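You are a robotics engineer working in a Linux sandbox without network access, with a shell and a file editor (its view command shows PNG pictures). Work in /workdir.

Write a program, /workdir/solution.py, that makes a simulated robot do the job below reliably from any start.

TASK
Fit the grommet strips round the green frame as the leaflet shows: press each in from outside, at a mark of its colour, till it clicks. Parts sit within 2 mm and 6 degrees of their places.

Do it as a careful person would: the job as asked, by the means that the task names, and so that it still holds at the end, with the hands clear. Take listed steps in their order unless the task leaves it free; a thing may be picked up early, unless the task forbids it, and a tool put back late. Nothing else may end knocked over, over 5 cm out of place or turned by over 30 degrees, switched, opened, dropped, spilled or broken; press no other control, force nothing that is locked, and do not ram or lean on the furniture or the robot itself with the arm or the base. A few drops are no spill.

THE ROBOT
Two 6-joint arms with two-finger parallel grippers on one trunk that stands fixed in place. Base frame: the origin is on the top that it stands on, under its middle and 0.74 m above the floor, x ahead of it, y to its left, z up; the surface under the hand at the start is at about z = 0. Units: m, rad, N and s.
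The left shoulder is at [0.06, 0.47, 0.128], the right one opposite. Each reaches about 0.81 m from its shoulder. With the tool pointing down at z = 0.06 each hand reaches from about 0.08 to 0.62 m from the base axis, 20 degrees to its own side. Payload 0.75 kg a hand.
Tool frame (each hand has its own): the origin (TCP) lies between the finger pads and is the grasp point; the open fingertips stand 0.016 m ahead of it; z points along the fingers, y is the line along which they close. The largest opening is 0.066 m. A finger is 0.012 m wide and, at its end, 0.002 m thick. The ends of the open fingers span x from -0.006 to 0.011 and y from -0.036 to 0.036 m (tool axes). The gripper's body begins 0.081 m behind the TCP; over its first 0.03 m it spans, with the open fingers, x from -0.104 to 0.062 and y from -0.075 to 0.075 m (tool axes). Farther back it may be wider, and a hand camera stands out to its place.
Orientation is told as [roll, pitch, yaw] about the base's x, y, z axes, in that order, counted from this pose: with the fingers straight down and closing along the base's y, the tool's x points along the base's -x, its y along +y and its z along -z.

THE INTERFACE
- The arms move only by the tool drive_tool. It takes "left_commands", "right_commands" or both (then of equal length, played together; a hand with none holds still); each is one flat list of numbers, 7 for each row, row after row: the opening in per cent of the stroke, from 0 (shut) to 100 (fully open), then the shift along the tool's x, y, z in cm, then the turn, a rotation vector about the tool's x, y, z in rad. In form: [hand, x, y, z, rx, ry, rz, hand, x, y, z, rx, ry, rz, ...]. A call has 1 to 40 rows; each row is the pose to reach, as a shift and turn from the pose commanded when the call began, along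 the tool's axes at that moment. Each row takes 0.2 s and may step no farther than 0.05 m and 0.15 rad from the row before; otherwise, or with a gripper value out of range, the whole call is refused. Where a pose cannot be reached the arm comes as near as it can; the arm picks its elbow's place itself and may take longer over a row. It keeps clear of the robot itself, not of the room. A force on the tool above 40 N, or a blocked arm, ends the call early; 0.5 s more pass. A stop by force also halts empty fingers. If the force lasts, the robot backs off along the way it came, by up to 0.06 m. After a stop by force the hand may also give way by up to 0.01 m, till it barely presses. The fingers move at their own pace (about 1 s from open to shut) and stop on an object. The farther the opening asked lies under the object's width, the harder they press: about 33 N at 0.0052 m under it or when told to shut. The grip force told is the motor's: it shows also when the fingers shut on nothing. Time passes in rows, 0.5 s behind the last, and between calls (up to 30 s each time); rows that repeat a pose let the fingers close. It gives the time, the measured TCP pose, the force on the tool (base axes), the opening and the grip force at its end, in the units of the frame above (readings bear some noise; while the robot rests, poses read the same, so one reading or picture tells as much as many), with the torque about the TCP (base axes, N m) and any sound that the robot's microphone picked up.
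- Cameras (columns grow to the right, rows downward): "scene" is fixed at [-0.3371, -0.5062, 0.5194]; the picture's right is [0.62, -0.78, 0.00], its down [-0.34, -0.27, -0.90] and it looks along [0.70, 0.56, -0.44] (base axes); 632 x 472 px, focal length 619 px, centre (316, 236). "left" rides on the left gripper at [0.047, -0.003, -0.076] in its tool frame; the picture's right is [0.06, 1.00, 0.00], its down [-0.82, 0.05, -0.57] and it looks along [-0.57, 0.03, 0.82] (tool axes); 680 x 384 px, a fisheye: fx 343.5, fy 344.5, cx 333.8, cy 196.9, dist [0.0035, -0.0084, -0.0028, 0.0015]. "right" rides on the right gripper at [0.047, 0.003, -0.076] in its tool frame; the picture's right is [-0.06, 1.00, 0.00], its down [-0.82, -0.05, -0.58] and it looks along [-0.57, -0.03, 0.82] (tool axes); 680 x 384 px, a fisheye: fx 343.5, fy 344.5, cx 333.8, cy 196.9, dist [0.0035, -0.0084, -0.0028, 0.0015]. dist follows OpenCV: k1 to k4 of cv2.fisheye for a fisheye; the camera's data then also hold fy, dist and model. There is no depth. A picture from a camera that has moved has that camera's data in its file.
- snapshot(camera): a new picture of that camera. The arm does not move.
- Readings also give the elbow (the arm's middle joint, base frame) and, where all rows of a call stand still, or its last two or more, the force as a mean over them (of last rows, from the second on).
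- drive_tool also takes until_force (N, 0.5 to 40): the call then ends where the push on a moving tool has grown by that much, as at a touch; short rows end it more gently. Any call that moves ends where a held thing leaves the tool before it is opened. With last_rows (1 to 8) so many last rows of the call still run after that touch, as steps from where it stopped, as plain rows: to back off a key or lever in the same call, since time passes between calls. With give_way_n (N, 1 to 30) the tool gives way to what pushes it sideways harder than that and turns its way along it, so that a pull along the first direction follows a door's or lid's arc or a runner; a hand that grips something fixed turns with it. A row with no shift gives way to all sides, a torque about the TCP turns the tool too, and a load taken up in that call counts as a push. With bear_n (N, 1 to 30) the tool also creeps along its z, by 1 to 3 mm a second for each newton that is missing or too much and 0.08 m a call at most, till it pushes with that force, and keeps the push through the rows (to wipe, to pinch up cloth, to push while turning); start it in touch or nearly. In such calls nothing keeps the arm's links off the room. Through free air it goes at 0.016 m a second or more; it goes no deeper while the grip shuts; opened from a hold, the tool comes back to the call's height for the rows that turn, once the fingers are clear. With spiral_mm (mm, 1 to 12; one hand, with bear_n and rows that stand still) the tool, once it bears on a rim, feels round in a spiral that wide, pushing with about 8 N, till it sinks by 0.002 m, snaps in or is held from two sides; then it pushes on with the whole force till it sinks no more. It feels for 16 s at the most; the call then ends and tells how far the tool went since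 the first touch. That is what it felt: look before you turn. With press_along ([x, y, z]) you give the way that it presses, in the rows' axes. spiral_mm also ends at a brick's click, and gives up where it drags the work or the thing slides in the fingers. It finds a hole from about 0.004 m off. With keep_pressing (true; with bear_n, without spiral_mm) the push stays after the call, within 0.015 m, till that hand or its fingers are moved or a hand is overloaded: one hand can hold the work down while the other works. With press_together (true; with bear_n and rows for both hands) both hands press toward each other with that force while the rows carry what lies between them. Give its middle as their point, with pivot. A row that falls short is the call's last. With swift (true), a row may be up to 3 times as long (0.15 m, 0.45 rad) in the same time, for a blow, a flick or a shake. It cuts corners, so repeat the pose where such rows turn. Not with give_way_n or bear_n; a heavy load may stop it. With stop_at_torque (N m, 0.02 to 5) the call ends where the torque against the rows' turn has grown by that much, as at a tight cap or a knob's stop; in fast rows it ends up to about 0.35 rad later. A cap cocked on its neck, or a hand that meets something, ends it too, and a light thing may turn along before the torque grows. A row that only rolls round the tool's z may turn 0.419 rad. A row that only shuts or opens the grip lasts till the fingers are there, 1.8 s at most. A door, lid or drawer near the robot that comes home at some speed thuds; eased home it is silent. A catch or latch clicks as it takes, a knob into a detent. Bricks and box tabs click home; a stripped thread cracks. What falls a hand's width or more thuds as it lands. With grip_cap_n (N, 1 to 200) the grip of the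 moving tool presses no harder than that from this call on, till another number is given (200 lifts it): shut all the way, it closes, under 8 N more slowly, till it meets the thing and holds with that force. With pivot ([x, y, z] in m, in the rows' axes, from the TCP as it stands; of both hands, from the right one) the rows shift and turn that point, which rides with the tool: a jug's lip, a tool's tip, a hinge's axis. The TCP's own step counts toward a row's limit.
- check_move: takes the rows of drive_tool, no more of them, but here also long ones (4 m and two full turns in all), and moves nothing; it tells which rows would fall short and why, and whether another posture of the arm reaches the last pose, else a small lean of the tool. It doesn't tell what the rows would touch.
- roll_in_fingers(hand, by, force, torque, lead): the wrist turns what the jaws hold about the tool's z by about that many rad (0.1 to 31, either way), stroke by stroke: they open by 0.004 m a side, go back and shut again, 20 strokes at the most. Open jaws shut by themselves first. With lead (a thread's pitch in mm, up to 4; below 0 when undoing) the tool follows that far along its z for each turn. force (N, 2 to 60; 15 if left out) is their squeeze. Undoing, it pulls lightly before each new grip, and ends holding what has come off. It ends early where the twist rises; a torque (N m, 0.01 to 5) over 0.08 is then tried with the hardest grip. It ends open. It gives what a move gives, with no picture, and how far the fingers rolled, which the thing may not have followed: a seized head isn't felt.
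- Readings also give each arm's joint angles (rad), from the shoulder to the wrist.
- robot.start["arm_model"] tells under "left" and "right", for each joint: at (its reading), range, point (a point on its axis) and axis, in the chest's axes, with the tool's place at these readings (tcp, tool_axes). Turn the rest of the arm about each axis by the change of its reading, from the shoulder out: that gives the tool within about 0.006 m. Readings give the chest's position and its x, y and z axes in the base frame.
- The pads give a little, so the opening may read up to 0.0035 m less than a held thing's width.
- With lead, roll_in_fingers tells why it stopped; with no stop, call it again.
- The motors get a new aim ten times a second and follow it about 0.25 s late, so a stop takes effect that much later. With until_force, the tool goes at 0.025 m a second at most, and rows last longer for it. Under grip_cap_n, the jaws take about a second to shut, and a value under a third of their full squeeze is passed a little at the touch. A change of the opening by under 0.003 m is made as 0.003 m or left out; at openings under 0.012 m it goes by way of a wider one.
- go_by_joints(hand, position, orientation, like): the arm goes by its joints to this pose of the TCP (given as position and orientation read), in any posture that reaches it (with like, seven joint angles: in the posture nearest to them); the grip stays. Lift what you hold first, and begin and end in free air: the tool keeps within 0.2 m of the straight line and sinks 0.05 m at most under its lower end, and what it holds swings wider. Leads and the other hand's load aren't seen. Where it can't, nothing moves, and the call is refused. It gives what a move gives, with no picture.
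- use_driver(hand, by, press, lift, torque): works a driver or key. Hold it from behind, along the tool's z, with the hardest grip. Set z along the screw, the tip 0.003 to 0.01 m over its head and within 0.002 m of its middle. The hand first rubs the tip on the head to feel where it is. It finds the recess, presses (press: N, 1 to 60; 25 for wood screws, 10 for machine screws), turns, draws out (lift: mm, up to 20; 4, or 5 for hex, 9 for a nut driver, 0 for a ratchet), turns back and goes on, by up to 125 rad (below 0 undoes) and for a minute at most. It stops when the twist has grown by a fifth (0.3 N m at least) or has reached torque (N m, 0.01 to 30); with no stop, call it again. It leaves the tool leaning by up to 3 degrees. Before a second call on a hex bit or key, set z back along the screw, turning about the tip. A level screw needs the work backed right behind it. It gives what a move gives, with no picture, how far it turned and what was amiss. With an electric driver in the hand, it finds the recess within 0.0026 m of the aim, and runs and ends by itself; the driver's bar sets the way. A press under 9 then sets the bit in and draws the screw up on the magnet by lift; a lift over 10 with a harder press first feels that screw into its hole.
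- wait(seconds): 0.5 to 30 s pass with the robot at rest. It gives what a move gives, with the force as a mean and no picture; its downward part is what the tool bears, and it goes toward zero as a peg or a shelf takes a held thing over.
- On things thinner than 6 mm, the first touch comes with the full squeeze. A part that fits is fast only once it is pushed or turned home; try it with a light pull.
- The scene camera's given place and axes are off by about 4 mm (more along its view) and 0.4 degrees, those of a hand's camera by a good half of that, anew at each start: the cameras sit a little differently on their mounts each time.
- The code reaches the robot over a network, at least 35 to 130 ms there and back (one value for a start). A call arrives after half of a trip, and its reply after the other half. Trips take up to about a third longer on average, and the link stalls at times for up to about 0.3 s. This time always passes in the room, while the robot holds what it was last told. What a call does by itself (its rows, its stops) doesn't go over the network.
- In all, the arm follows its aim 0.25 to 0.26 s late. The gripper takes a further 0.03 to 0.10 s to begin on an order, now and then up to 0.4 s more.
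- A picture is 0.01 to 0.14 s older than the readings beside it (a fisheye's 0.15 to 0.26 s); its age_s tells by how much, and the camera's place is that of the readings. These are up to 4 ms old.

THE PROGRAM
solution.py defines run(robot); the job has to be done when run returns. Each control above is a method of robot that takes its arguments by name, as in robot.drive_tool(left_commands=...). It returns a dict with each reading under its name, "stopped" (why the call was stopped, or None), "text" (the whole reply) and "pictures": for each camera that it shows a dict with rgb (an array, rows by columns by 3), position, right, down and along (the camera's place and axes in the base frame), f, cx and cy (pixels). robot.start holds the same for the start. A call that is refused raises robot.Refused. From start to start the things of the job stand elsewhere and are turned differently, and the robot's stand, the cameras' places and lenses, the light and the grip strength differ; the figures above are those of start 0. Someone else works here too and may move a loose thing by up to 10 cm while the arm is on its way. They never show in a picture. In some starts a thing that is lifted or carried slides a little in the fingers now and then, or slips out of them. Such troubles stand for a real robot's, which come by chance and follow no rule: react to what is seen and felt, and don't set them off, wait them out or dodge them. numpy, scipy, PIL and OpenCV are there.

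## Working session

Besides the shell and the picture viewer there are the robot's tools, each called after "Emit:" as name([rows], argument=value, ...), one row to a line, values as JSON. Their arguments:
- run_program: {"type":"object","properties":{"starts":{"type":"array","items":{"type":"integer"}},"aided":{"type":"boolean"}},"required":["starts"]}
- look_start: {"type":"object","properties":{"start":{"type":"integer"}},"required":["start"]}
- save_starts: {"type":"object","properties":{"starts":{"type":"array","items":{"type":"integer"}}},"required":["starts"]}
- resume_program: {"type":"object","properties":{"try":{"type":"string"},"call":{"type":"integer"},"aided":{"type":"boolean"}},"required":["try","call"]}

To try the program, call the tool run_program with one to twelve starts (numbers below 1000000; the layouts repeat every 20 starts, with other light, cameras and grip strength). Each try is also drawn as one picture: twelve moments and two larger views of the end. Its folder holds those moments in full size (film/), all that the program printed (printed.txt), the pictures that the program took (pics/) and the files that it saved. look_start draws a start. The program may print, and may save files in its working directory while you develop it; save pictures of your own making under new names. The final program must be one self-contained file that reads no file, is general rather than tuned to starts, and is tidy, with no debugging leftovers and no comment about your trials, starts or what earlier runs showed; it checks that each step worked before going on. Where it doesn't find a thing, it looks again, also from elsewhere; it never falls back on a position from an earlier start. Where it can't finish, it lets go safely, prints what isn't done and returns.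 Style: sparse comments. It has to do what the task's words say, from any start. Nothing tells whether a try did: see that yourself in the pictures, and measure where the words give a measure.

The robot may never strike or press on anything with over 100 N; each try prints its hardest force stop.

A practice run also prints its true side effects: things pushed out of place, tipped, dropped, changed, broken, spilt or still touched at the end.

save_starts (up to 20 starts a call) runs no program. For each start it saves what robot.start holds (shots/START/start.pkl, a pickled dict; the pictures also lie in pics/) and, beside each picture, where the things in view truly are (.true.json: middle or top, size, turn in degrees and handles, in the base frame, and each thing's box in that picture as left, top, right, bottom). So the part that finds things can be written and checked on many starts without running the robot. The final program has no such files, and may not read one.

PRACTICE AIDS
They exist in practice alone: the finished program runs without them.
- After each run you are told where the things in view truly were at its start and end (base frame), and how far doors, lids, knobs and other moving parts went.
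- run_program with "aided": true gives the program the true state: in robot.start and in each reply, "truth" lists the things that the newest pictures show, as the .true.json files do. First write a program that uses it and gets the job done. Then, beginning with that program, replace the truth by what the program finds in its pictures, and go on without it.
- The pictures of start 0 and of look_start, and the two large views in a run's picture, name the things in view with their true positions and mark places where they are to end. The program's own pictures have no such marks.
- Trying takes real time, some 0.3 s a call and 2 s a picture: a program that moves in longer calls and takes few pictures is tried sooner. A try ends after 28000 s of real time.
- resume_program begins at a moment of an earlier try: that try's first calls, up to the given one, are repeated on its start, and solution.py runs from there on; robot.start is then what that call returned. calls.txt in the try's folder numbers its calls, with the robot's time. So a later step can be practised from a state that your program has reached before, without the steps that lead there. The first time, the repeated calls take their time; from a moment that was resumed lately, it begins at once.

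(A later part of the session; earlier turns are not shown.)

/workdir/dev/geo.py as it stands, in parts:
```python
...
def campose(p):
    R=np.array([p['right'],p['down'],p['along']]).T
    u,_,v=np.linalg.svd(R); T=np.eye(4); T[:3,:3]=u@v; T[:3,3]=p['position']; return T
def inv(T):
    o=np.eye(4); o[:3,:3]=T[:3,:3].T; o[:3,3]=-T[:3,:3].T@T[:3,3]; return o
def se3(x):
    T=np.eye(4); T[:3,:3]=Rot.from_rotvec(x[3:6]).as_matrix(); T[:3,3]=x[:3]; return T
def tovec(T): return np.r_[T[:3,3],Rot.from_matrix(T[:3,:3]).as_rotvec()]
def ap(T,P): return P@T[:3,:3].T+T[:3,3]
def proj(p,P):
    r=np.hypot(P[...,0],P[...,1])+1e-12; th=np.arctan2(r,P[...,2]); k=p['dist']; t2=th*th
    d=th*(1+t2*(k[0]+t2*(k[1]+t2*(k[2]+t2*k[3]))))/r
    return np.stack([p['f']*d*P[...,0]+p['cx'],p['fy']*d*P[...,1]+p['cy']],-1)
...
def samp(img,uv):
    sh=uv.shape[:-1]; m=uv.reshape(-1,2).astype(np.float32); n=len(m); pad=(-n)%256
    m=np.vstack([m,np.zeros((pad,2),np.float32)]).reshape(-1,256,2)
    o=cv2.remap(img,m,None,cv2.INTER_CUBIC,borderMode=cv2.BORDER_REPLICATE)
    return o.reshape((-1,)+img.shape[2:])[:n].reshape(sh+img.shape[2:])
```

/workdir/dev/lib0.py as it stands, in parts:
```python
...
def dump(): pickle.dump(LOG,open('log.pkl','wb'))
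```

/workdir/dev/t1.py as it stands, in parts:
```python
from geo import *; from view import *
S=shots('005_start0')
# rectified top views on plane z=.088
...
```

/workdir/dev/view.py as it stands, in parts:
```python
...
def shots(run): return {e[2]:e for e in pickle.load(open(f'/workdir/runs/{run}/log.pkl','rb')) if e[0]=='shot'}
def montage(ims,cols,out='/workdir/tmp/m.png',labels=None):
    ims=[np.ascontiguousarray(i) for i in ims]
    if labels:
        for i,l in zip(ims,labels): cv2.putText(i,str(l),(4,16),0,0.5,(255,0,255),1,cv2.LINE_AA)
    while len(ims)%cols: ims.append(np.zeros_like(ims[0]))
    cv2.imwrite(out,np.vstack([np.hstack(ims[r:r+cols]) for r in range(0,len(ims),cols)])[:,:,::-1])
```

View /workdir/tmp/m.png

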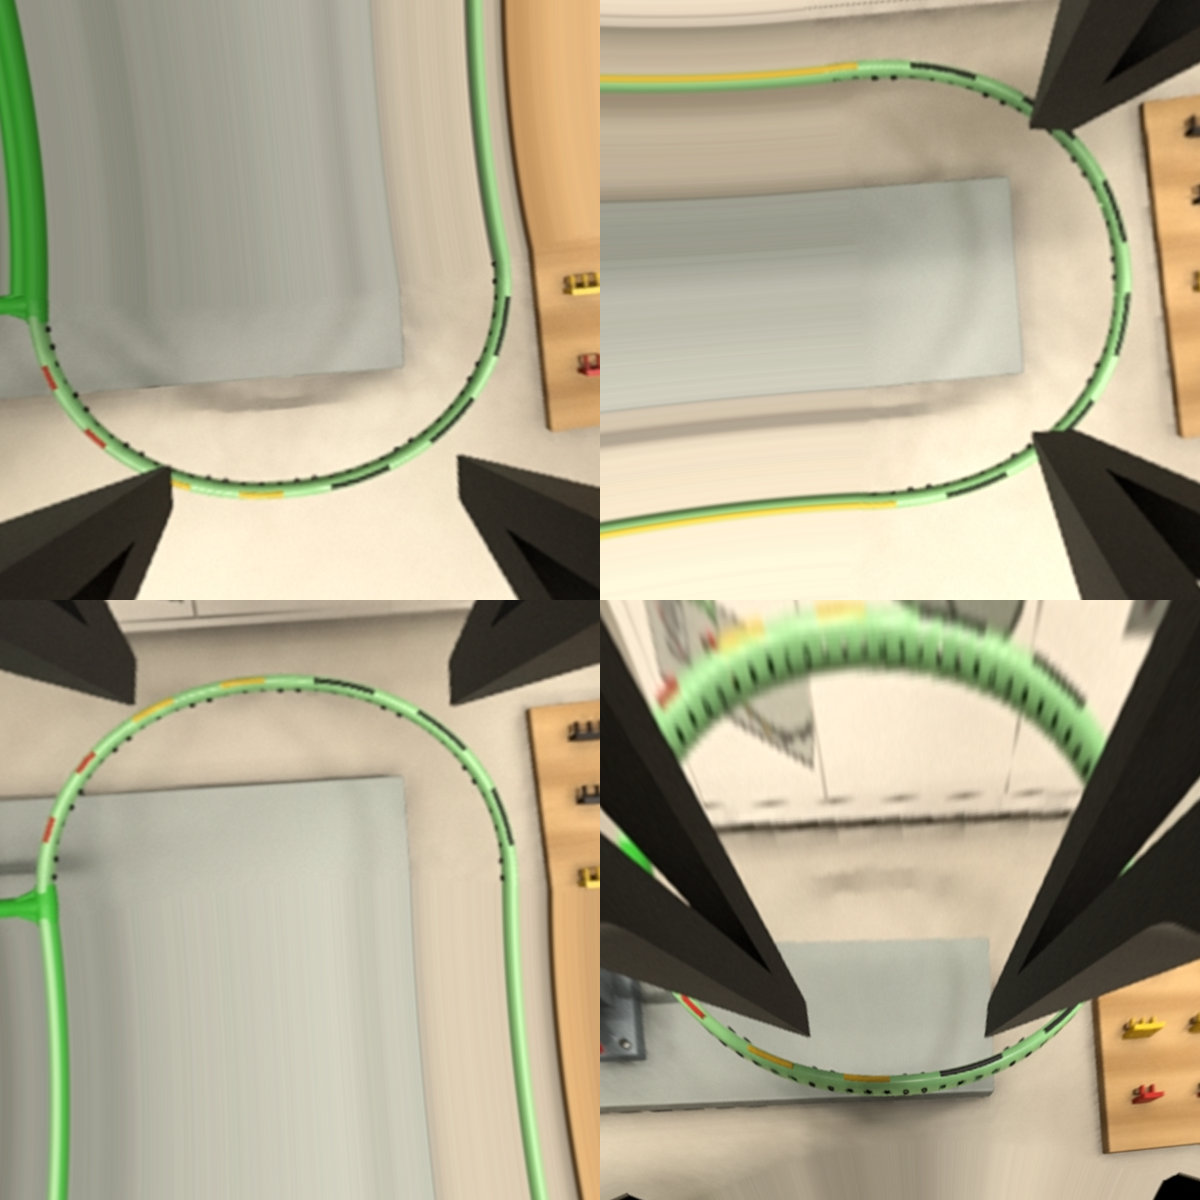

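```bash
cd /workdir/dev; cat > ba.py <<'EOF'
from geo import *; from view import *
from scipy.optimize import least_squares
from scipy import ndimage as ndi
# params (mm)
names=['c0','c2','c3','c4','c5','c6','c7','c8','ar','az','m0','m1','m2','m3','m4','m5','m6','hl2','hl3','hl4','zm','wm','h0','pitch','hin','hout','gin','gout','hz','ex']
p0=dict(c0=114.5,c2=9.5,c3=0,c4=0,c5=0,c6=0,c7=0,c8=0,ar=3.5,az=5.5,hl2=6.3,hl3=11,hl4=15.8,zm=5.5,wm=1.3,h0=13,pitch=9.45,hin=3.5,hout=3.5,gin=5,gout=4,hz=0,ex=2)
first=[2,6,10,15,20,26,32]; npeg=[2,2,3,3,4,4,4]
for i in range(7): p0['m%d'%i]=p0['h0']+p0['pitch']*(first[i]+(npeg[i]-1)/2)
P0=np.array([p0[n] for n in names],float)
class Model:
    def __init__(s,P):
        s.q=q=dict(zip(names,P))
        ph=np.linspace(-np.pi,np.pi,2001)
        r=q['c0']+sum(q['c%d'%k]*np.cos(k*ph) for k in range(2,9))
        xy=np.c_[r*np.sin(ph),r*np.cos(ph)]
        d=np.r_[0,np.cumsum(np.linalg.norm(np.diff(xy,axis=0),axis=1))]; s.S=d-d[1000]; s.xy=xy
        t=np.gradient(xy,axis=0); s.t=t/np.linalg.norm(t,axis=1)[:,None]; s.half=s.S[-1]
    def at(s,a):
        a=(np.asarray(a)+s.half)%(2*s.half)-s.half
        c=np.stack([np.interp(a,s.S,s.xy[:,0]),np.interp(a,s.S,s.xy[:,1]),0*a],-1)
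        t=np.stack([np.interp(a,s.S,s.t[:,0]),np.interp(a,s.S,s.t[:,1]),0*a],-1)
        n=np.stack([-t[...,1],t[...,0],0*a],-1)
        return c,t,n
    def sil(s,a,side,eye):
        c,t,n=s.at(a); v=c-eye; vn=(v*n).sum(-1); vz=v[...,2]
        mn,mz=-vz*side,vn*side; ar,az=s.q['ar'],s.q['az']; e=s.q['ex']; qq=e/(e-1)
        A,B=np.abs(ar*mn),np.abs(az*mz); k=(A**qq+B**qq)**(1/qq)
        return c+n*(ar*np.sign(mn)*(A/k)**(qq-1))[...,None]+np.array([0,0,1.])*(az*np.sign(mz)*(B/k)**(qq-1))[...,None]
    def feat(s,F,eye):
        # F: kind, a, b, c
        q=s.q; out=np.zeros((len(F),3)); k=F[:,0]; Z=np.array([0,0,1.])
        m=k==0; out[m]=s.sil(F[m,1],F[m,2],eye)
        M=np.array([q['m%d'%i] for i in range(7)]); HL=np.array([q['hl%d'%n] for n in npeg])
        m=(k==1)|(k==2); i=np.abs(F[m,1]).astype(int)-1
        a=np.sign(F[m,1])*M[i]+F[m,2]*HL[i]; c,t,n=s.at(a); out[m]=c+Z*q['zm']+n*(F[m,3]*q['wm'])[:,None]
        m=k==3; j=np.abs(F[m,1]).astype(int)-1; c,t,n=s.at(np.sign(F[m,1])*(q['h0']+q['pitch']*j))
        g=F[m,3]>0; off=np.where(F[m,2]>0,np.where(g,q['gout'],q['hout']),-np.where(g,q['gin'],q['hin']))
        out[m]=c+n*off[:,None]+Z*q['hz']
        return out
isg=np.ones(37,bool)
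for f,n in zip(first,npeg): isg[f:f+n]=False
def green(img):
    f=img.astype(np.float32); return (f[...,1]-np.maximum(f[...,0],f[...,2]))/(f.sum(-1)/3+20)
def coarse(p,T,M):
    g=green(p['rgb'])>0.12
    g=ndi.binary_closing(g,iterations=2)
    D=(ndi.distance_transform_edt(~g)-ndi.distance_transform_edt(g)).astype(np.float32); D=cv2.GaussianBlur(D,(0,0),1.5)
    dark=cv2.dilate(cv2.morphologyEx((p['rgb'].max(-1)<70).astype(np.uint8),cv2.MORPH_OPEN,np.ones((9,9))),np.ones((9,9)))
    a=np.arange(-M.half,M.half,3); c=M.at(a)[0]
    for sc in (15,6,3):
        uv=proj(p,ap(T,c)); ok=(uv[:,0]>3)&(uv[:,0]<676)&(uv[:,1]>3)&(uv[:,1]<380)&(ap(T,c)[:,2]>0); ok[ok]=dark[uv[ok,1].astype(int),uv[ok,0].astype(int)]==0
        def res(x):
            Pc=ap(se3(x)@T,c[ok]); u=proj(p,Pc); rad=4.3*343/np.linalg.norm(Pc,axis=1)
            return np.r_[np.maximum(ndi.map_coordinates(D,[u[:,1],u[:,0]],order=1,mode='nearest')+rad*.8,0),x[:3]/3,x[3:]/0.02]
        T=se3(least_squares(res,np.zeros(6),loss='cauchy',f_scale=sc,x_scale=[1,1,1,.005,.005,.005],diff_step=None).x)@T
    return T
def inside(uv,m=5): return (uv[...,0]>m)&(uv[...,0]<679-m)&(uv[...,1]>m)&(uv[...,1]<383-m)
def edge(img,uv,nr,R,mode):
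    # nr points from green to other
    ts=np.arange(-R-3,R+3.01,0.5); tg=np.c_[-nr[:,1],nr[:,0]]
    pr=sum(samp(img,uv[:,None]+ts[None,:,None]*nr[:,None]+k*tg[:,None]) for k in ((-.8,0,.8) if mode!='end' else (-.4,0,.4)))/3
    ch=(pr[...,1]-np.maximum(pr[...,0],pr[...,2]))
    d=ch[:,:-6]-ch[:,6:]; i=d[:,3:-3].argmax(1)+6; ar=np.arange(len(uv))
    out=np.full(len(uv),np.nan); 
    for j in ar:
        s=pr[j,i[j]-6:i[j]+7]; f=s[:2].mean(0); b=s[-2:].mean(0)
        gf=(f[1]-max(f[0],f[2]))/(f.mean()+20); gb=(b[1]-max(b[0],b[2]))/(b.mean()+20)
        if gf<0.1 or gf-gb<0.1: continue
        if b.max()<75:
            if mode=='sil': continue
            w=b-f
        else: w=b-f*(b@f)/(f@f)
        y=(s-f)@w/((b-f)@w)
        out[j]=ts[i[j]]+2-np.trapezoid(np.clip(y[2:-2],-.2,1.2),dx=.5)
    return out
def measure(p,T,M,R=3,holes=True):
    img=p['rgb'].astype(np.float32); eye=inv(T)[:3,3]; q=M.q
    Ms=np.array([q['m%d'%i] for i in range(7)]); HL=np.array([q['hl%d'%n] for n in npeg])
    Fs=[];UV=[];N=[]
    pr=lambda P: proj(p,ap(T,P))
    a=np.arange(-M.half+1,M.half,2.); a=a[np.abs(a)>14]
    for side in (1,-1):
        P=M.sil(a,side,eye); uv=pr(P); c,t,n=M.at(a); tg=pr(P+t*.5)-uv; tg/=np.linalg.norm(tg,axis=1)[:,None]
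        nr=np.c_[-tg[:,1],tg[:,0]]; nr*=np.sign(((uv-pr(c))*nr).sum(1))[:,None]
        ok=inside(uv)&(ap(T,P)[:,2]>0)
        inm=(np.abs(np.abs(a)[:,None]-Ms)<HL+2).any(1); dm=((uv-pr(c+[0,0,q['zm']]))*nr).sum(1); sc=343/np.linalg.norm(P-eye,axis=1)
        ok&=~(inm&(dm<3+1.3*sc))
        hs=np.abs((np.abs(a)-q['h0'])/q['pitch']-np.round((np.abs(a)-q['h0'])/q['pitch']))*q['pitch']<3
        dh=np.minimum(((uv-pr(c+n*4))*nr).sum(1),((uv-pr(c-n*5))*nr).sum(1))
        ok&=~(hs&(dh<2.5+1.3*sc))
        if ok.sum()==0: continue
        o=edge(img,uv[ok],nr[ok],R,'sil'); g=np.isfinite(o)
        Fs.append(np.c_[np.zeros(g.sum()),a[ok][g],np.full(g.sum(),side),np.zeros(g.sum())]); UV.append((uv[ok]+nr[ok]*o[:,None])[g]); N.append(nr[ok][g])
    F=np.array([[1,sg*(i+1),e,0] for sg in(1,-1) for i in range(7) for e in (1,-1)],float)
    P=M.feat(F,eye); uv=pr(P); F2=F.copy(); F2[:,2]*=1.05; nr=uv-pr(M.feat(F2,eye)); nr/=np.linalg.norm(nr,axis=1)[:,None]
    ok=inside(uv)&(ap(T,P)[:,2]>0)&(np.linalg.norm(P-eye,axis=1)<230)
    if ok.any():
        o=edge(img,uv[ok],nr[ok],R*2,'end'); g=np.isfinite(o)
        Fs.append(F[ok][g]); UV.append((uv[ok]+nr[ok]*o[:,None])[g]); N.append(nr[ok][g])
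    if holes:
        F=np.array([[2,sg*(i+1),e,sd] for sg in(1,-1) for i in range(7) for e in (.6,0,-.6) for sd in (1,-1)],float)
        P=M.feat(F,eye); uv=pr(P); F2=F.copy(); F2[:,2]+=.05; tg=uv-pr(M.feat(F2,eye)); tg/=np.linalg.norm(tg,axis=1)[:,None]
        F2=F.copy(); F2[:,3]=0; nr=np.c_[-tg[:,1],tg[:,0]]; nr*=np.sign(((pr(M.feat(F2,eye))-uv)*nr).sum(1))[:,None]
        v=P-eye; ok=inside(uv)&(ap(T,P)[:,2]>0)&(np.linalg.norm(v,axis=1)<170)&(-v[:,2]/np.linalg.norm(v,axis=1)>.8)
        if ok.any():
            o=edge(img,uv[ok],nr[ok],1,'m'); g=np.isfinite(o)
            Fs.append(F[ok][g]); UV.append((uv[ok]+nr[ok]*o[:,None])[g]); N.append(nr[ok][g])
        F=np.array([[3,sg*(j+1),sd,isg[j]] for sg in(1,-1) for j in range(37) for sd in (1,-1)],float)
        P=M.feat(F,eye); uv=pr(P); n=M.at(np.sign(F[:,1])*(q['h0']+q['pitch']*(np.abs(F[:,1])-1)))[2]*F[:,2:3]
        v=eye-P; dist=np.linalg.norm(v,axis=1); ok=inside(uv,9)&((v*n).sum(1)/dist>.48)&(dist<190)
        G=img[...,1]
        for f,u,d in zip(F[ok],uv[ok],dist[ok]):
            r=1.7*343/d+1; yy,xx=np.mgrid[-9:10,-9:10]; u=u.copy(); good=True
            for it in range(4):
                pa=samp(G,np.stack([xx,yy],-1)+u); rr=np.hypot(xx,yy*1.15)
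                bg=np.median(pa[(rr>r)&(rr<r+1.5)]); lo=pa[rr<r].min()
                if lo>.55*bg or bg<70: good=False;break
                w=np.clip((.8*bg-pa)/(.8*bg-lo),0,.7)*(rr<r+.5); u+=[(w*xx).sum()/w.sum(),(w*yy).sum()/w.sum()]
            if good: Fs.append(np.array([f,f])); UV.append(np.array([u,u])); N.append(np.eye(2))
    return np.vstack(Fs),np.vstack(UV),np.vstack(N)
W=np.array([1,1.5,1,1.5])
def resid(p,T,M,m):
    F,UV,N=m; return ((proj(p,ap(T,M.feat(F,inv(T)[:3,3])))-UV)*N).sum(1)*W[F[:,0].astype(int)]
def fit(p,T,M,Rs=(5,3,2),holes=False):
    for R in Rs:
        m=measure(p,T,M,R,holes); T0=T
        x=least_squares(lambda x: np.r_[resid(p,se3(x)@T0,M,m),x[:3]/10,x[3:]/.05],np.zeros(6),loss='soft_l1',f_scale=.4,x_scale=[1,1,1,.005,.005,.005]).x
        T=se3(x)@T0
    return T,m
def slide(p,T,M):
    a=np.arange(-M.half,M.half,1.); c,t,n=M.at(a); q=M.q
    Pc=ap(T,c+[0,0,q['zm']-.7]); uv=proj(p,Pc); g=samp(green(p['rgb']),uv); gc=samp(cv2.dilate(green(p['rgb']),np.ones((7,7))),proj(p,ap(T,c)))
    ok=inside(uv)&(gc>.12)&(Pc[:,2]>0); obs=(g<.05)*1.
    Ms=np.array([q['m%d'%i] for i in range(7)]); HL=np.array([q['hl%d'%n] for n in npeg])
    sh=np.arange(-20,21); sc=[(((np.abs(np.abs(a-d)[:,None]-Ms)<HL).any(1)-.5)*(obs-.5))[ok].sum() for d in sh]; d=sh[np.argmax(sc)]
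    A=M.at(a[ok])[0]; B=M.at(a[ok]+d)[0]; u=proj(p,ap(T,B))
    x=least_squares(lambda x:(proj(p,ap(se3(x)@T,A))-u).ravel(),np.zeros(6),x_scale=[1,1,1,.005,.005,.005]).x
    return se3(x)@T
def readT(p):
    C=campose(p); C[:3,3]*=1000; Fr=np.eye(4); Fr[:3,3]=[340,103,88]; return inv(C)@Fr
def draw(p,T,M,m,z=2):
    im=cv2.resize(p['rgb'],None,fx=z,fy=z,interpolation=cv2.INTER_CUBIC); F,UV,N=m
    u=proj(p,ap(T,M.feat(F,inv(T)[:3,3])))
    for a,b in zip(u,UV):
        cv2.circle(im,tuple(((b+.5)*z*16-8).astype(int)),16,(0,0,255),-1,cv2.LINE_AA,4); cv2.circle(im,tuple(((a+.5)*z*16-8).astype(int)),16,(255,0,0),-1,cv2.LINE_AA,4)
    return im
if __name__=='__main__':
    M=Model(P0); D={}
    for run in ('004_start0','005_start0'):
        for k,e in shots(run).items():
            if k[0] in 'LRt':
                p=e[3]; T=coarse(p,readT(p),M)
                try:
                    T,m=fit(p,T,M,(5,3)); T=slide(p,T,M); T,m=fit(p,T,M)
                except Exception as ex: print(k,ex); continue
                r=resid(p,T,M,m); d=tovec(inv(readT(p))@T); C=tovec(readT(p)@inv(T))
                print(run[:3],k,len(r),(m[0][:,0]==1).sum(),np.round(np.median(np.abs(r)),2),np.round(C[:3],1),np.round(np.degrees(C[3:]),1))
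                D[run[:3]+k]=[p,T,e]
    pickle.dump(D,open('../tmp/D.pkl','wb'))
EOF
time python3 ba.py
```

```text
004 top0 114 0 0.35 [-59.2  31.4   9.5] [7.7 6.3 4.3]
004 top1 140 0 0.32 [-19.   35.5 -15.5] [ 7.8 -0.8  0.3]
004 top2 138 0 0.28 [-55.4  19.5  -3.6] [5.1 6.3 2.5]
004 L240 55 5 0.36 [10.3  3.3 -9.1] [ 3.1 -2.5  5.9]
004 L225 62 6 0.44 [ 11.6   4.1 -11. ] [ 3.6 -3.3  3.8]
004 L210 73 6 0.5 [ 11.7   3.7 -12.5] [ 3.4 -3.8  3.4]
004 L195 76 6 0.44 [ 11.2   1.9 -12.8] [ 2.8 -4.3  1.7]
004 L180 71 5 0.28 [ 11.6   2.3 -14.7] [ 2.7 -4.8  1.3]
004 L165 86 5 0.27 [ 11.1   1.6 -15.7] [ 2.  -5.3  0.7]
004 L150 106 6 0.27 [ 10.7  -2.2 -12.5] [ 0.2 -5.6  0.4]
004 L135 107 5 0.25 [  9.1  -4.5 -11. ] [-1.1 -5.3 -0.3]
004 L120 114 6 0.2 [  7.4  -7.1 -10.2] [-2.5 -4.7 -0.3]
004 L105 101 3 0.21 [  4.2 -10.2  -7.8] [-4.  -3.6 -0.1]
004 L90 114 4 0.39 [ -0.8 -11.5  -6.1] [-4.8 -2.   1.8]
004 L75 109 4 0.28 [ -6.  -10.5  -6.2] [-4.6 -0.3  3.5]
004 L60 116 5 0.31 [-9.8 -6.6 -7.7] [-3.5  1.   4.2]
004 L45 124 5 0.36 [-10.7  -2.6  -8.2] [-2.4  1.6  4.7]
004 L30 117 4 0.39 [-11.2  -0.1  -7.8] [-1.6  1.9  4. ]
004 L15 120 5 0.7 [-10.    3.2  -8.7] [-0.7  1.8  3.8]
004 L0 103 4 0.29 [-8.8  6.9 -9.7] [0.5 1.5 4.3]
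004 L-15 101 6 0.39 [-6.8  7.9 -8.6] [1.  1.2 3.7]
004 L-30 84 5 0.31 [ -3.2   6.6 -11. ] [1.6 0.6 2.9]
004 R210 98 5 0.38 [ 7.  6. -4.] [1.  1.2 1.6]
004 R225 71 2 0.35 [-3.2  4.9 -1.9] [0.2 3.1 0. ]
004 R240 68 2 0.19 [-2.5  2.6  1.4] [-1.   2.5  0.8]
004 R255 84 0 0.19 [-5.5 -0.   4.1] [-2.1  2.6 -0.7]
004 R270 82 1 0.3 [ 5.6 -0.7  3.7] [-2.3 -0.1  1.5]
004 R285 79 2 0.32 [ 8.1 -0.7  5.2] [-2.6 -1.3  0.6]
004 R300 54 2 0.42 [-0.5  3.3  1.2] [-1.5 -0.4 -3.4]
004 R315 77 1 0.26 [-0.1  3.3  1.9] [-1.3 -0.7 -2.8]
004 R330 71 1 0.2 [-0.   3.9  1.2] [-1.2 -0.7 -2.8]
005 LT240 170 4 0.51 [10.9  3.7 -8.6] [ 3.5 -3.6  6. ]
005 LT225 159 3 0.5 [  6.3   4.3 -11.3] [ 3.8 -2.1  3.9]
005 LT210 157 8 0.55 [ 12.3   2.3 -10.9] [ 3.4 -3.6  3.2]
005 LT195 187 8 0.42 [ 12.3   1.4 -11.8] [ 3.  -3.8  2.1]
005 LT180 165 8 0.53 [ 12.2   1.  -13.5] [ 2.5 -4.2  1.2]
005 LT165 167 10 0.46 [ 10.4   0.6 -14.7] [ 1.8 -4.1  0.3]
005 LT150 166 6 0.61 [-66.5  14.8 -16.1] [  2.8  14.2 -10.1]
005 LT135 188 9 0.31 [  8.6  -1.7 -14.1] [-1.  -4.  -0.6]
005 LT120 191 8 0.45 [  7.1  -3.5 -13.1] [-2.6 -3.2 -0.6]
005 LT105 198 9 0.49 [  4.6  -6.5 -11.9] [-4.  -1.8  0.6]
005 LT90 199 9 0.47 [  0.8  -7.7 -11.6] [-4.4 -0.6  2.2]
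005 LT75 200 9 0.38 [ -3.9  -6.3 -12.1] [-3.9  0.5  3.7]
005 LT60 188 9 0.41 [ -8.   -3.1 -12.2] [-2.9  1.3  4.7]
005 LT45 188 9 0.54 [ -9.3  -0.4 -11. ] [-2.1  1.6  5. ]
005 LT30 201 11 0.54 [-9.5  1.5 -9. ] [-1.4  1.5  5.1]
005 LI100 45 6 0.62 [-1.7  3.1  0.7] [0.9 2.2 4.5]
005 LI80 49 7 0.61 [16.6  2.4  0.7] [ 0.9 -4.8  1.8]
005 LI60 51 7 0.41 [15.   7.9 -1.6] [ 4.2 -3.8  1.6]
005 LI40 63 9 0.3 [12.   8.6 -3.5] [ 5.2 -2.8  1.2]
005 LI20 72 11 0.25 [11.9  5.9 -5.3] [ 3.8 -3.2  0.2]
005 LI0 72 10 0.26 [11.3  4.6 -6.6] [ 3.  -3.2 -0.5]
005 LI-20 67 9 0.36 [10.3  5.3 -6.8] [ 2.9 -3.3 -1.1]
005 LI-40 54 7 0.42 [ 9.8  7.6 -6.5] [ 3.2 -3.4 -2. ]
005 LI-60 46 6 0.34 [ 3.   3.1 -7.1] [-0.1 -0.7 -1.4]
005 LI-80 39 4 0.28 [ 0.6  1.  -6.4] [-2.3  0.7 -1. ]
005 LI-100 31 3 0.14 [ 1.9 -0.5 -5.8] [-3.6 -6.3  4. ]
005 LI-120 36 5 0.2 [ 0.3  5.9 -3.3] [-0.7 -4.7  4.7]
005 LI-140 41 6 0.23 [-4.4  9.2 -1.8] [ 1.1 -1.7  5.4]
005 LI-160 48 7 0.33 [-4.3  7.8 -1.8] [ 0.6 -0.7  5.3]
005 LI-180 57 8 0.17 [-3.7  6.9 -1.8] [0.3 0.1 5.2]
005 LI-200 54 7 0.18 [-2.8  8.9 -0.4] [1.8 0.5 5.1]
005 LI-220 56 8 0.19 [-0.9 11.5  1.2] [3.8 0.4 4.6]
005 top0 98 0 0.23 [ -5.7   5.5 -12. ] [-1.4  0.7  5.4]
005 top1 105 0 0.16 [  5.6 -70.3 -33.5] [-16.7  -4.1   2.4]
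005 top2 97 1 0.41 [-33.1  71.9  66.5] [18.  11.9 -6.8]
005 top3 100 10 0.78 [  0.6 -16.7 -12.5] [-7.  -3.3  2. ]
005 top4 102 12 0.33 [ 9.4 11.5 -8.4] [ 4.1 -4.2 -0.3]
005 top5 100 0 0.34 [ -0.5   1.4 -18. ] [ 0.7 -3.4  2.7]
005 top6 105 0 0.25 [-45.6 -47.4 -24.7] [-7.5  6.8  4.2]
005 top7 100 14 0.6 [ 5.2  7.2 -3.5] [ 2.5 -1.3  3.1]
005 RT210 200 4 0.41 [ 3.   6.3 -3.4] [1.  1.5 0.6]
005 RT225 194 3 0.46 [ 0.2  6.3 -2.3] [0.4 1.8 0.9]
005 RT240 185 5 0.5 [ 4.2  4.  -0.4] [-0.7  0.2  1.9]
005 RT255 195 2 0.45 [-9.8  0.2  4. ] [-2.2  3.6 -1.9]
005 RT270 211 3 0.55 [-9.1 -0.7  4.4] [-2.6  2.9 -3.1]
005 RT285 177 1 0.51 [7.4 0.9 3.1] [-2.2 -2.2 -0.1]
005 RT300 180 6 0.46 [-5.4  5.6  0.1] [-0.8  1.2 -3.9]
005 RT315 172 4 0.43 [-1.2  7.7 -1.3] [-0.4 -0.3 -2.8]
005 RT330 171 4 0.33 [-2.3  7.9 -0.9] [-0.4 -0.3 -3. ]
005 RT345 190 4 0.36 [-5.   7.4 -1.1] [-0.3  0.7 -3.6]
real	0m20.199s
user	0m19.475s
sys	0m0.748s
```

```bash
cd /workdir/dev; cat > t2.py <<'EOF'
from ba import *
D=pickle.load(open('../tmp/D.pkl','rb')); M=Model(P0); print(M.half)
rows=[]
for k in ['005LT105','005LT90','005LT135','005LT180','005LT210','005LT30','005LT60','005RT300','005LI0','005LI-40','005top4','005top7','004top2']:
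    p,T,e=D[k]; a=np.arange(-M.half,M.half,.4); c,t,n=M.at(a); eye=inv(T)[:3,3]
    A=M.sil(a,1,eye);B=M.sil(a,-1,eye); w=np.linspace(-.3,1.3,40)[:,None,None]
    rows.append(samp(p['rgb'],proj(p,ap(T,A*w+B*(1-w)))))
    rows.append(np.zeros((4,len(a),3),np.uint8))
r=np.full((30,len(a),3),255,np.uint8)
for i in range(7):
    for sg in(1,-1):
        h=M.q['hl%d'%npeg[i]]; r[:10,np.abs(a-sg*M.q['m%d'%i])<h]=0
for j in range(37):
    r[12:20,np.abs(np.abs(a)-M.q['h0']-j*M.q['pitch'])<1]=(255,0,0) if isg[j] else 0
montage([np.vstack([r]+rows+[r])],1)
EOF
python3 t2.py
```

```text
362.1799806744768
```

View /workdir/tmp/m.png

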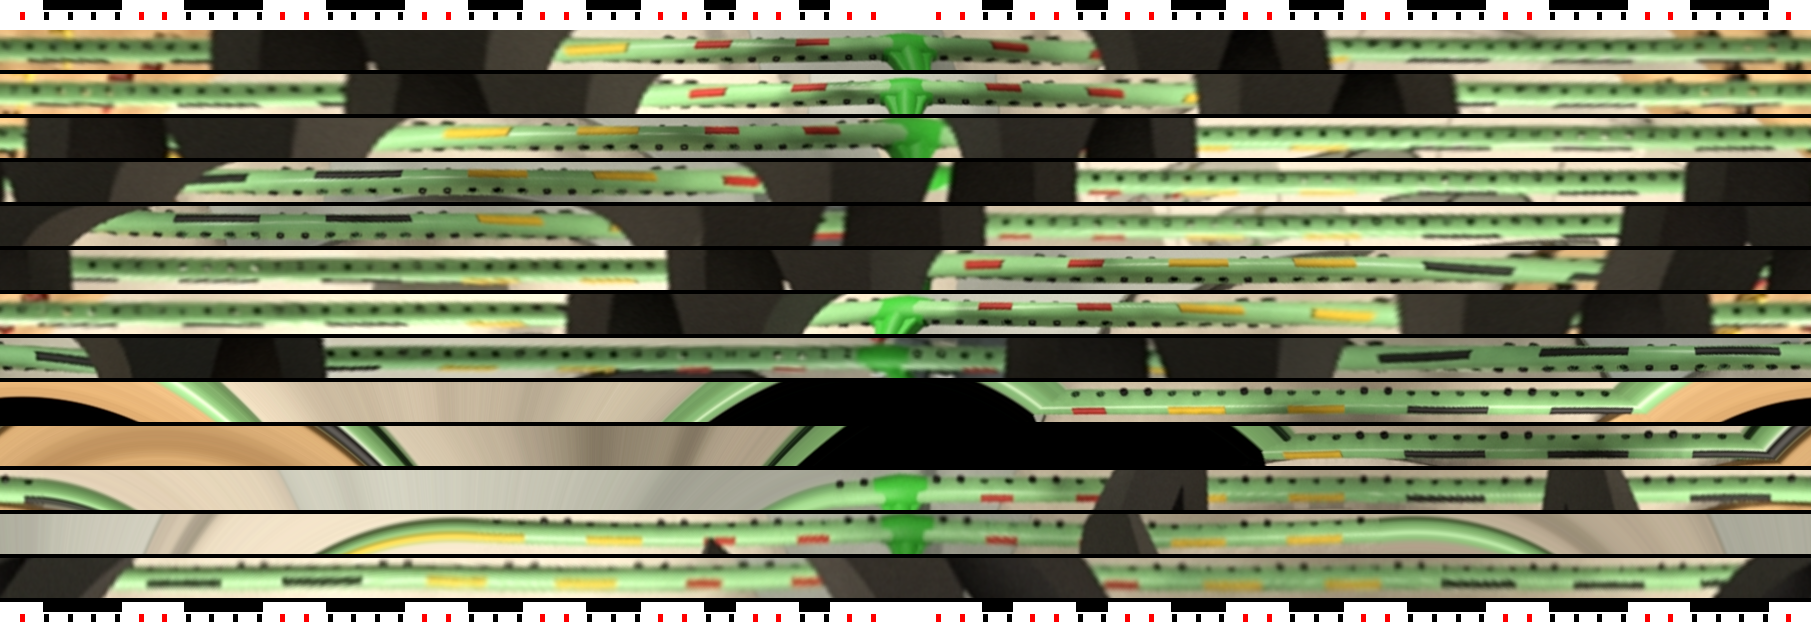

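```bash
cd /workdir/dev; cat > ba2.py <<'EOF'
from ba import *
import ba
D=pickle.load(open('../tmp/D.pkl','rb'))
q=dict(p0); q['pitch']=362.18/38; q['h0']=1.5*q['pitch']
for i in range(7): q['m%d'%i]=q['h0']+q['pitch']*(first[i]+(npeg[i]-1)/2)
P=np.array([q[n] for n in names],float); Pi=P.copy()
def ba_step(keys,ms,P,free,its=3,sc=.4):
    fi=[names.index(n) for n in free]
    for it in range(its):
        M=Model(P); Ms=[Model(P+np.eye(len(P))[i]*.01) for i in fi]
        H=np.zeros((len(fi),)*2); g=np.zeros(len(fi)); st=[]; allr=[]
        for k in keys:
            p,T,e=D[k]; r=resid(p,T,M,ms[k]); w=1/(1+(r/sc)**2); allr.append(r)
            A=np.array([(resid(p,se3(np.eye(6)[i]*h)@T,M,ms[k])-r)/h for i,h in enumerate([.01]*3+[1e-4]*3)]).T
            B=np.array([(resid(p,T,m,ms[k])-r)/.01 for m in Ms]).T
            U=A.T@(A*w[:,None])+np.diag([.01]*3+[100]*3); V=A.T@(B*w[:,None]); ga=A.T@(w*r); Ui=np.linalg.inv(U)
            H+=B.T@(B*w[:,None])-V.T@Ui@V; g+=B.T@(w*r)-V.T@Ui@ga; st.append((Ui,V,ga))
        wd=lambda m:m.xy[:,0].max()+m.q['ar']
        J=np.array([(wd(m)-wd(M))/.01 for m in Ms]); H+=1e4*np.outer(J,J)+np.eye(len(fi))*.3; g+=1e4*J*(wd(M)-108.5)
        d=-np.linalg.solve(H,g); P=P.copy(); P[fi]+=d
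        for k,(Ui,V,ga) in zip(keys,st): D[k][1]=se3(-Ui@(ga+V@d))@D[k][1]
    print('med',np.median(np.abs(np.concatenate(allr))),len(keys),{n:round(v,2) for n,v in zip(names,P)})
    return P
base=['c0','c2','c3','c4','c5','c6','ar','az','hl2','hl3','hl4','zm']+['m%d'%i for i in range(7)]
for rnd in range(5):
    M=Model(P); keys=[]; ms={}
    for k in D:
        p,T,e=D[k]
        try:
            if rnd in(1,2):
                if np.linalg.norm(tovec(readT(p)@inv(T))[3:])>.16: T=coarse(p,readT(p),M); T,m=fit(p,T,M,(5,3))
                T=slide(p,T,M)
            T,m=fit(p,T,M,(4,3) if rnd<3 else (2,),holes=rnd>=2)
        except Exception as ex: continue
        D[k][1]=T; ms[k]=m
        if np.linalg.norm(tovec(readT(p)@inv(T))[3:])<.16 and (m[0][:,0]==1).sum()>=5: keys.append(k)
    if rnd==2: pass
    P=ba_step(keys,ms,P,base if rnd<2 else names,its=4)
    if rnd<2:
        q=dict(zip(names,P)); q['pitch']=Model(P).half/38; q['h0']=1.5*q['pitch']; P=np.array([q[n] for n in names])
M=Model(P); print(M.half/38,[ (M.q['m%d'%i]/M.q['pitch']).round(3) for i in range(7)],M.xy.max(0),M.xy.min(0))
for kind in range(4):
    r=np.concatenate([resid(D[k][0],D[k][1],M,ms[k])[ms[k][0][:,0]==kind]/W[kind] for k in keys]); print(kind,len(r),np.median(np.abs(r)),np.median(r))
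pickle.dump((D,P,keys,ms),open('../tmp/D2.pkl','wb'))
EOF
time python3 ba2.py | sed 's/np.float64//g'
```

```text
med 0.18306651333591584 60 {'c0': (113.17), 'c2': (7.77), 'c3': (0.01), 'c4': (-0.63), 'c5': (0.04), 'c6': (-0.11), 'c7': (0.0), 'c8': (0.0), 'ar': (3.63), 'az': (5.07), 'm0': (37.6), 'm1': (75.15), 'm2': (117.49), 'm3': (164.67), 'm4': (216.47), 'm5': (272.79), 'm6': (329.17), 'hl2': (6.41), 'hl3': (11.23), 'hl4': (15.87), 'zm': (5.5), 'wm': (1.3), 'h0': (14.3), 'pitch': (9.53), 'hin': (3.5), 'hout': (3.5), 'gin': (5.0), 'gout': (4.0), 'hz': (0.0), 'ex': (2.0)}
med 0.16399350690750836 60 {'c0': (112.89), 'c2': (7.41), 'c3': (0.02), 'c4': (-0.7), 'c5': (0.03), 'c6': (-0.11), 'c7': (0.0), 'c8': (0.0), 'ar': (3.61), 'az': (5.07), 'm0': (37.64), 'm1': (75.17), 'm2': (117.41), 'm3': (164.4), 'm4': (215.98), 'm5': (272.01), 'm6': (328.2), 'hl2': (6.41), 'hl3': (11.2), 'hl4': (15.85), 'zm': (5.5), 'wm': (1.3), 'h0': (14.1), 'pitch': (9.4), 'hin': (3.5), 'hout': (3.5), 'gin': (5.0), 'gout': (4.0), 'hz': (0.0), 'ex': (2.0)}
med 0.1497186369703406 63 {'c0': (113.36), 'c2': (7.46), 'c3': (0.02), 'c4': (-0.72), 'c5': (0.02), 'c6': (-0.13), 'c7': (0.01), 'c8': (-0.09), 'ar': (3.28), 'az': (4.83), 'm0': (37.7), 'm1': (75.34), 'm2': (117.67), 'm3': (164.78), 'm4': (216.6), 'm5': (273.02), 'm6': (329.5), 'hl2': (6.43), 'hl3': (11.23), 'hl4': (15.93), 'zm': (5.36), 'wm': (1.63), 'h0': (14.11), 'pitch': (9.42), 'hin': (3.44), 'hout': (3.09), 'gin': (4.11), 'gout': (3.31), 'hz': (-0.11), 'ex': (2.72)}
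med 0.14698051690494374 62 {'c0': (113.35), 'c2': (7.46), 'c3': (0.02), 'c4': (-0.72), 'c5': (0.02), 'c6': (-0.13), 'c7': (0.0), 'c8': (-0.09), 'ar': (3.29), 'az': (4.81), 'm0': (37.7), 'm1': (75.34), 'm2': (117.68), 'm3': (164.77), 'm4': (216.58), 'm5': (273.02), 'm6': (329.49), 'hl2': (6.43), 'hl3': (11.22), 'hl4': (15.93), 'zm': (5.51), 'wm': (1.76), 'h0': (14.13), 'pitch': (9.42), 'hin': (3.49), 'hout': (3.12), 'gin': (4.15), 'gout': (3.34), 'hz': (-0.05), 'ex': (2.73)}
med 0.14944928933474738 62 {'c0': (113.35), 'c2': (7.46), 'c3': (0.02), 'c4': (-0.72), 'c5': (0.01), 'c6': (-0.13), 'c7': (0.0), 'c8': (-0.09), 'ar': (3.29), 'az': (4.82), 'm0': (37.69), 'm1': (75.33), 'm2': (117.67), 'm3': (164.77), 'm4': (216.58), 'm5': (273.03), 'm6': (329.48), 'hl2': (6.43), 'hl3': (11.22), 'hl4': (15.93), 'zm': (5.53), 'wm': (1.77), 'h0': (14.11), 'pitch': (9.42), 'hin': (3.5), 'hout': (3.13), 'gin': (4.16), 'gout': (3.35), 'hz': (-0.03), 'ex': (2.72)}
9.41371791332635 [(4.003), (8.0), (12.497), (17.5), (23.002), (28.997), (34.993)] [105.20520128 119.91077506] [-105.20520128 -119.83728131]
0 5525 0.1399602466910359 -7.396327324374428e-05
1 463 0.13025247650747654 0.010973887257883305
2 299 0.19846541269021123 -0.02827590917919159
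3 486 0.14026183240140533 0.003664860314621876
real	0m29.290s
user	0m29.242s
sys	0m0.237s
```

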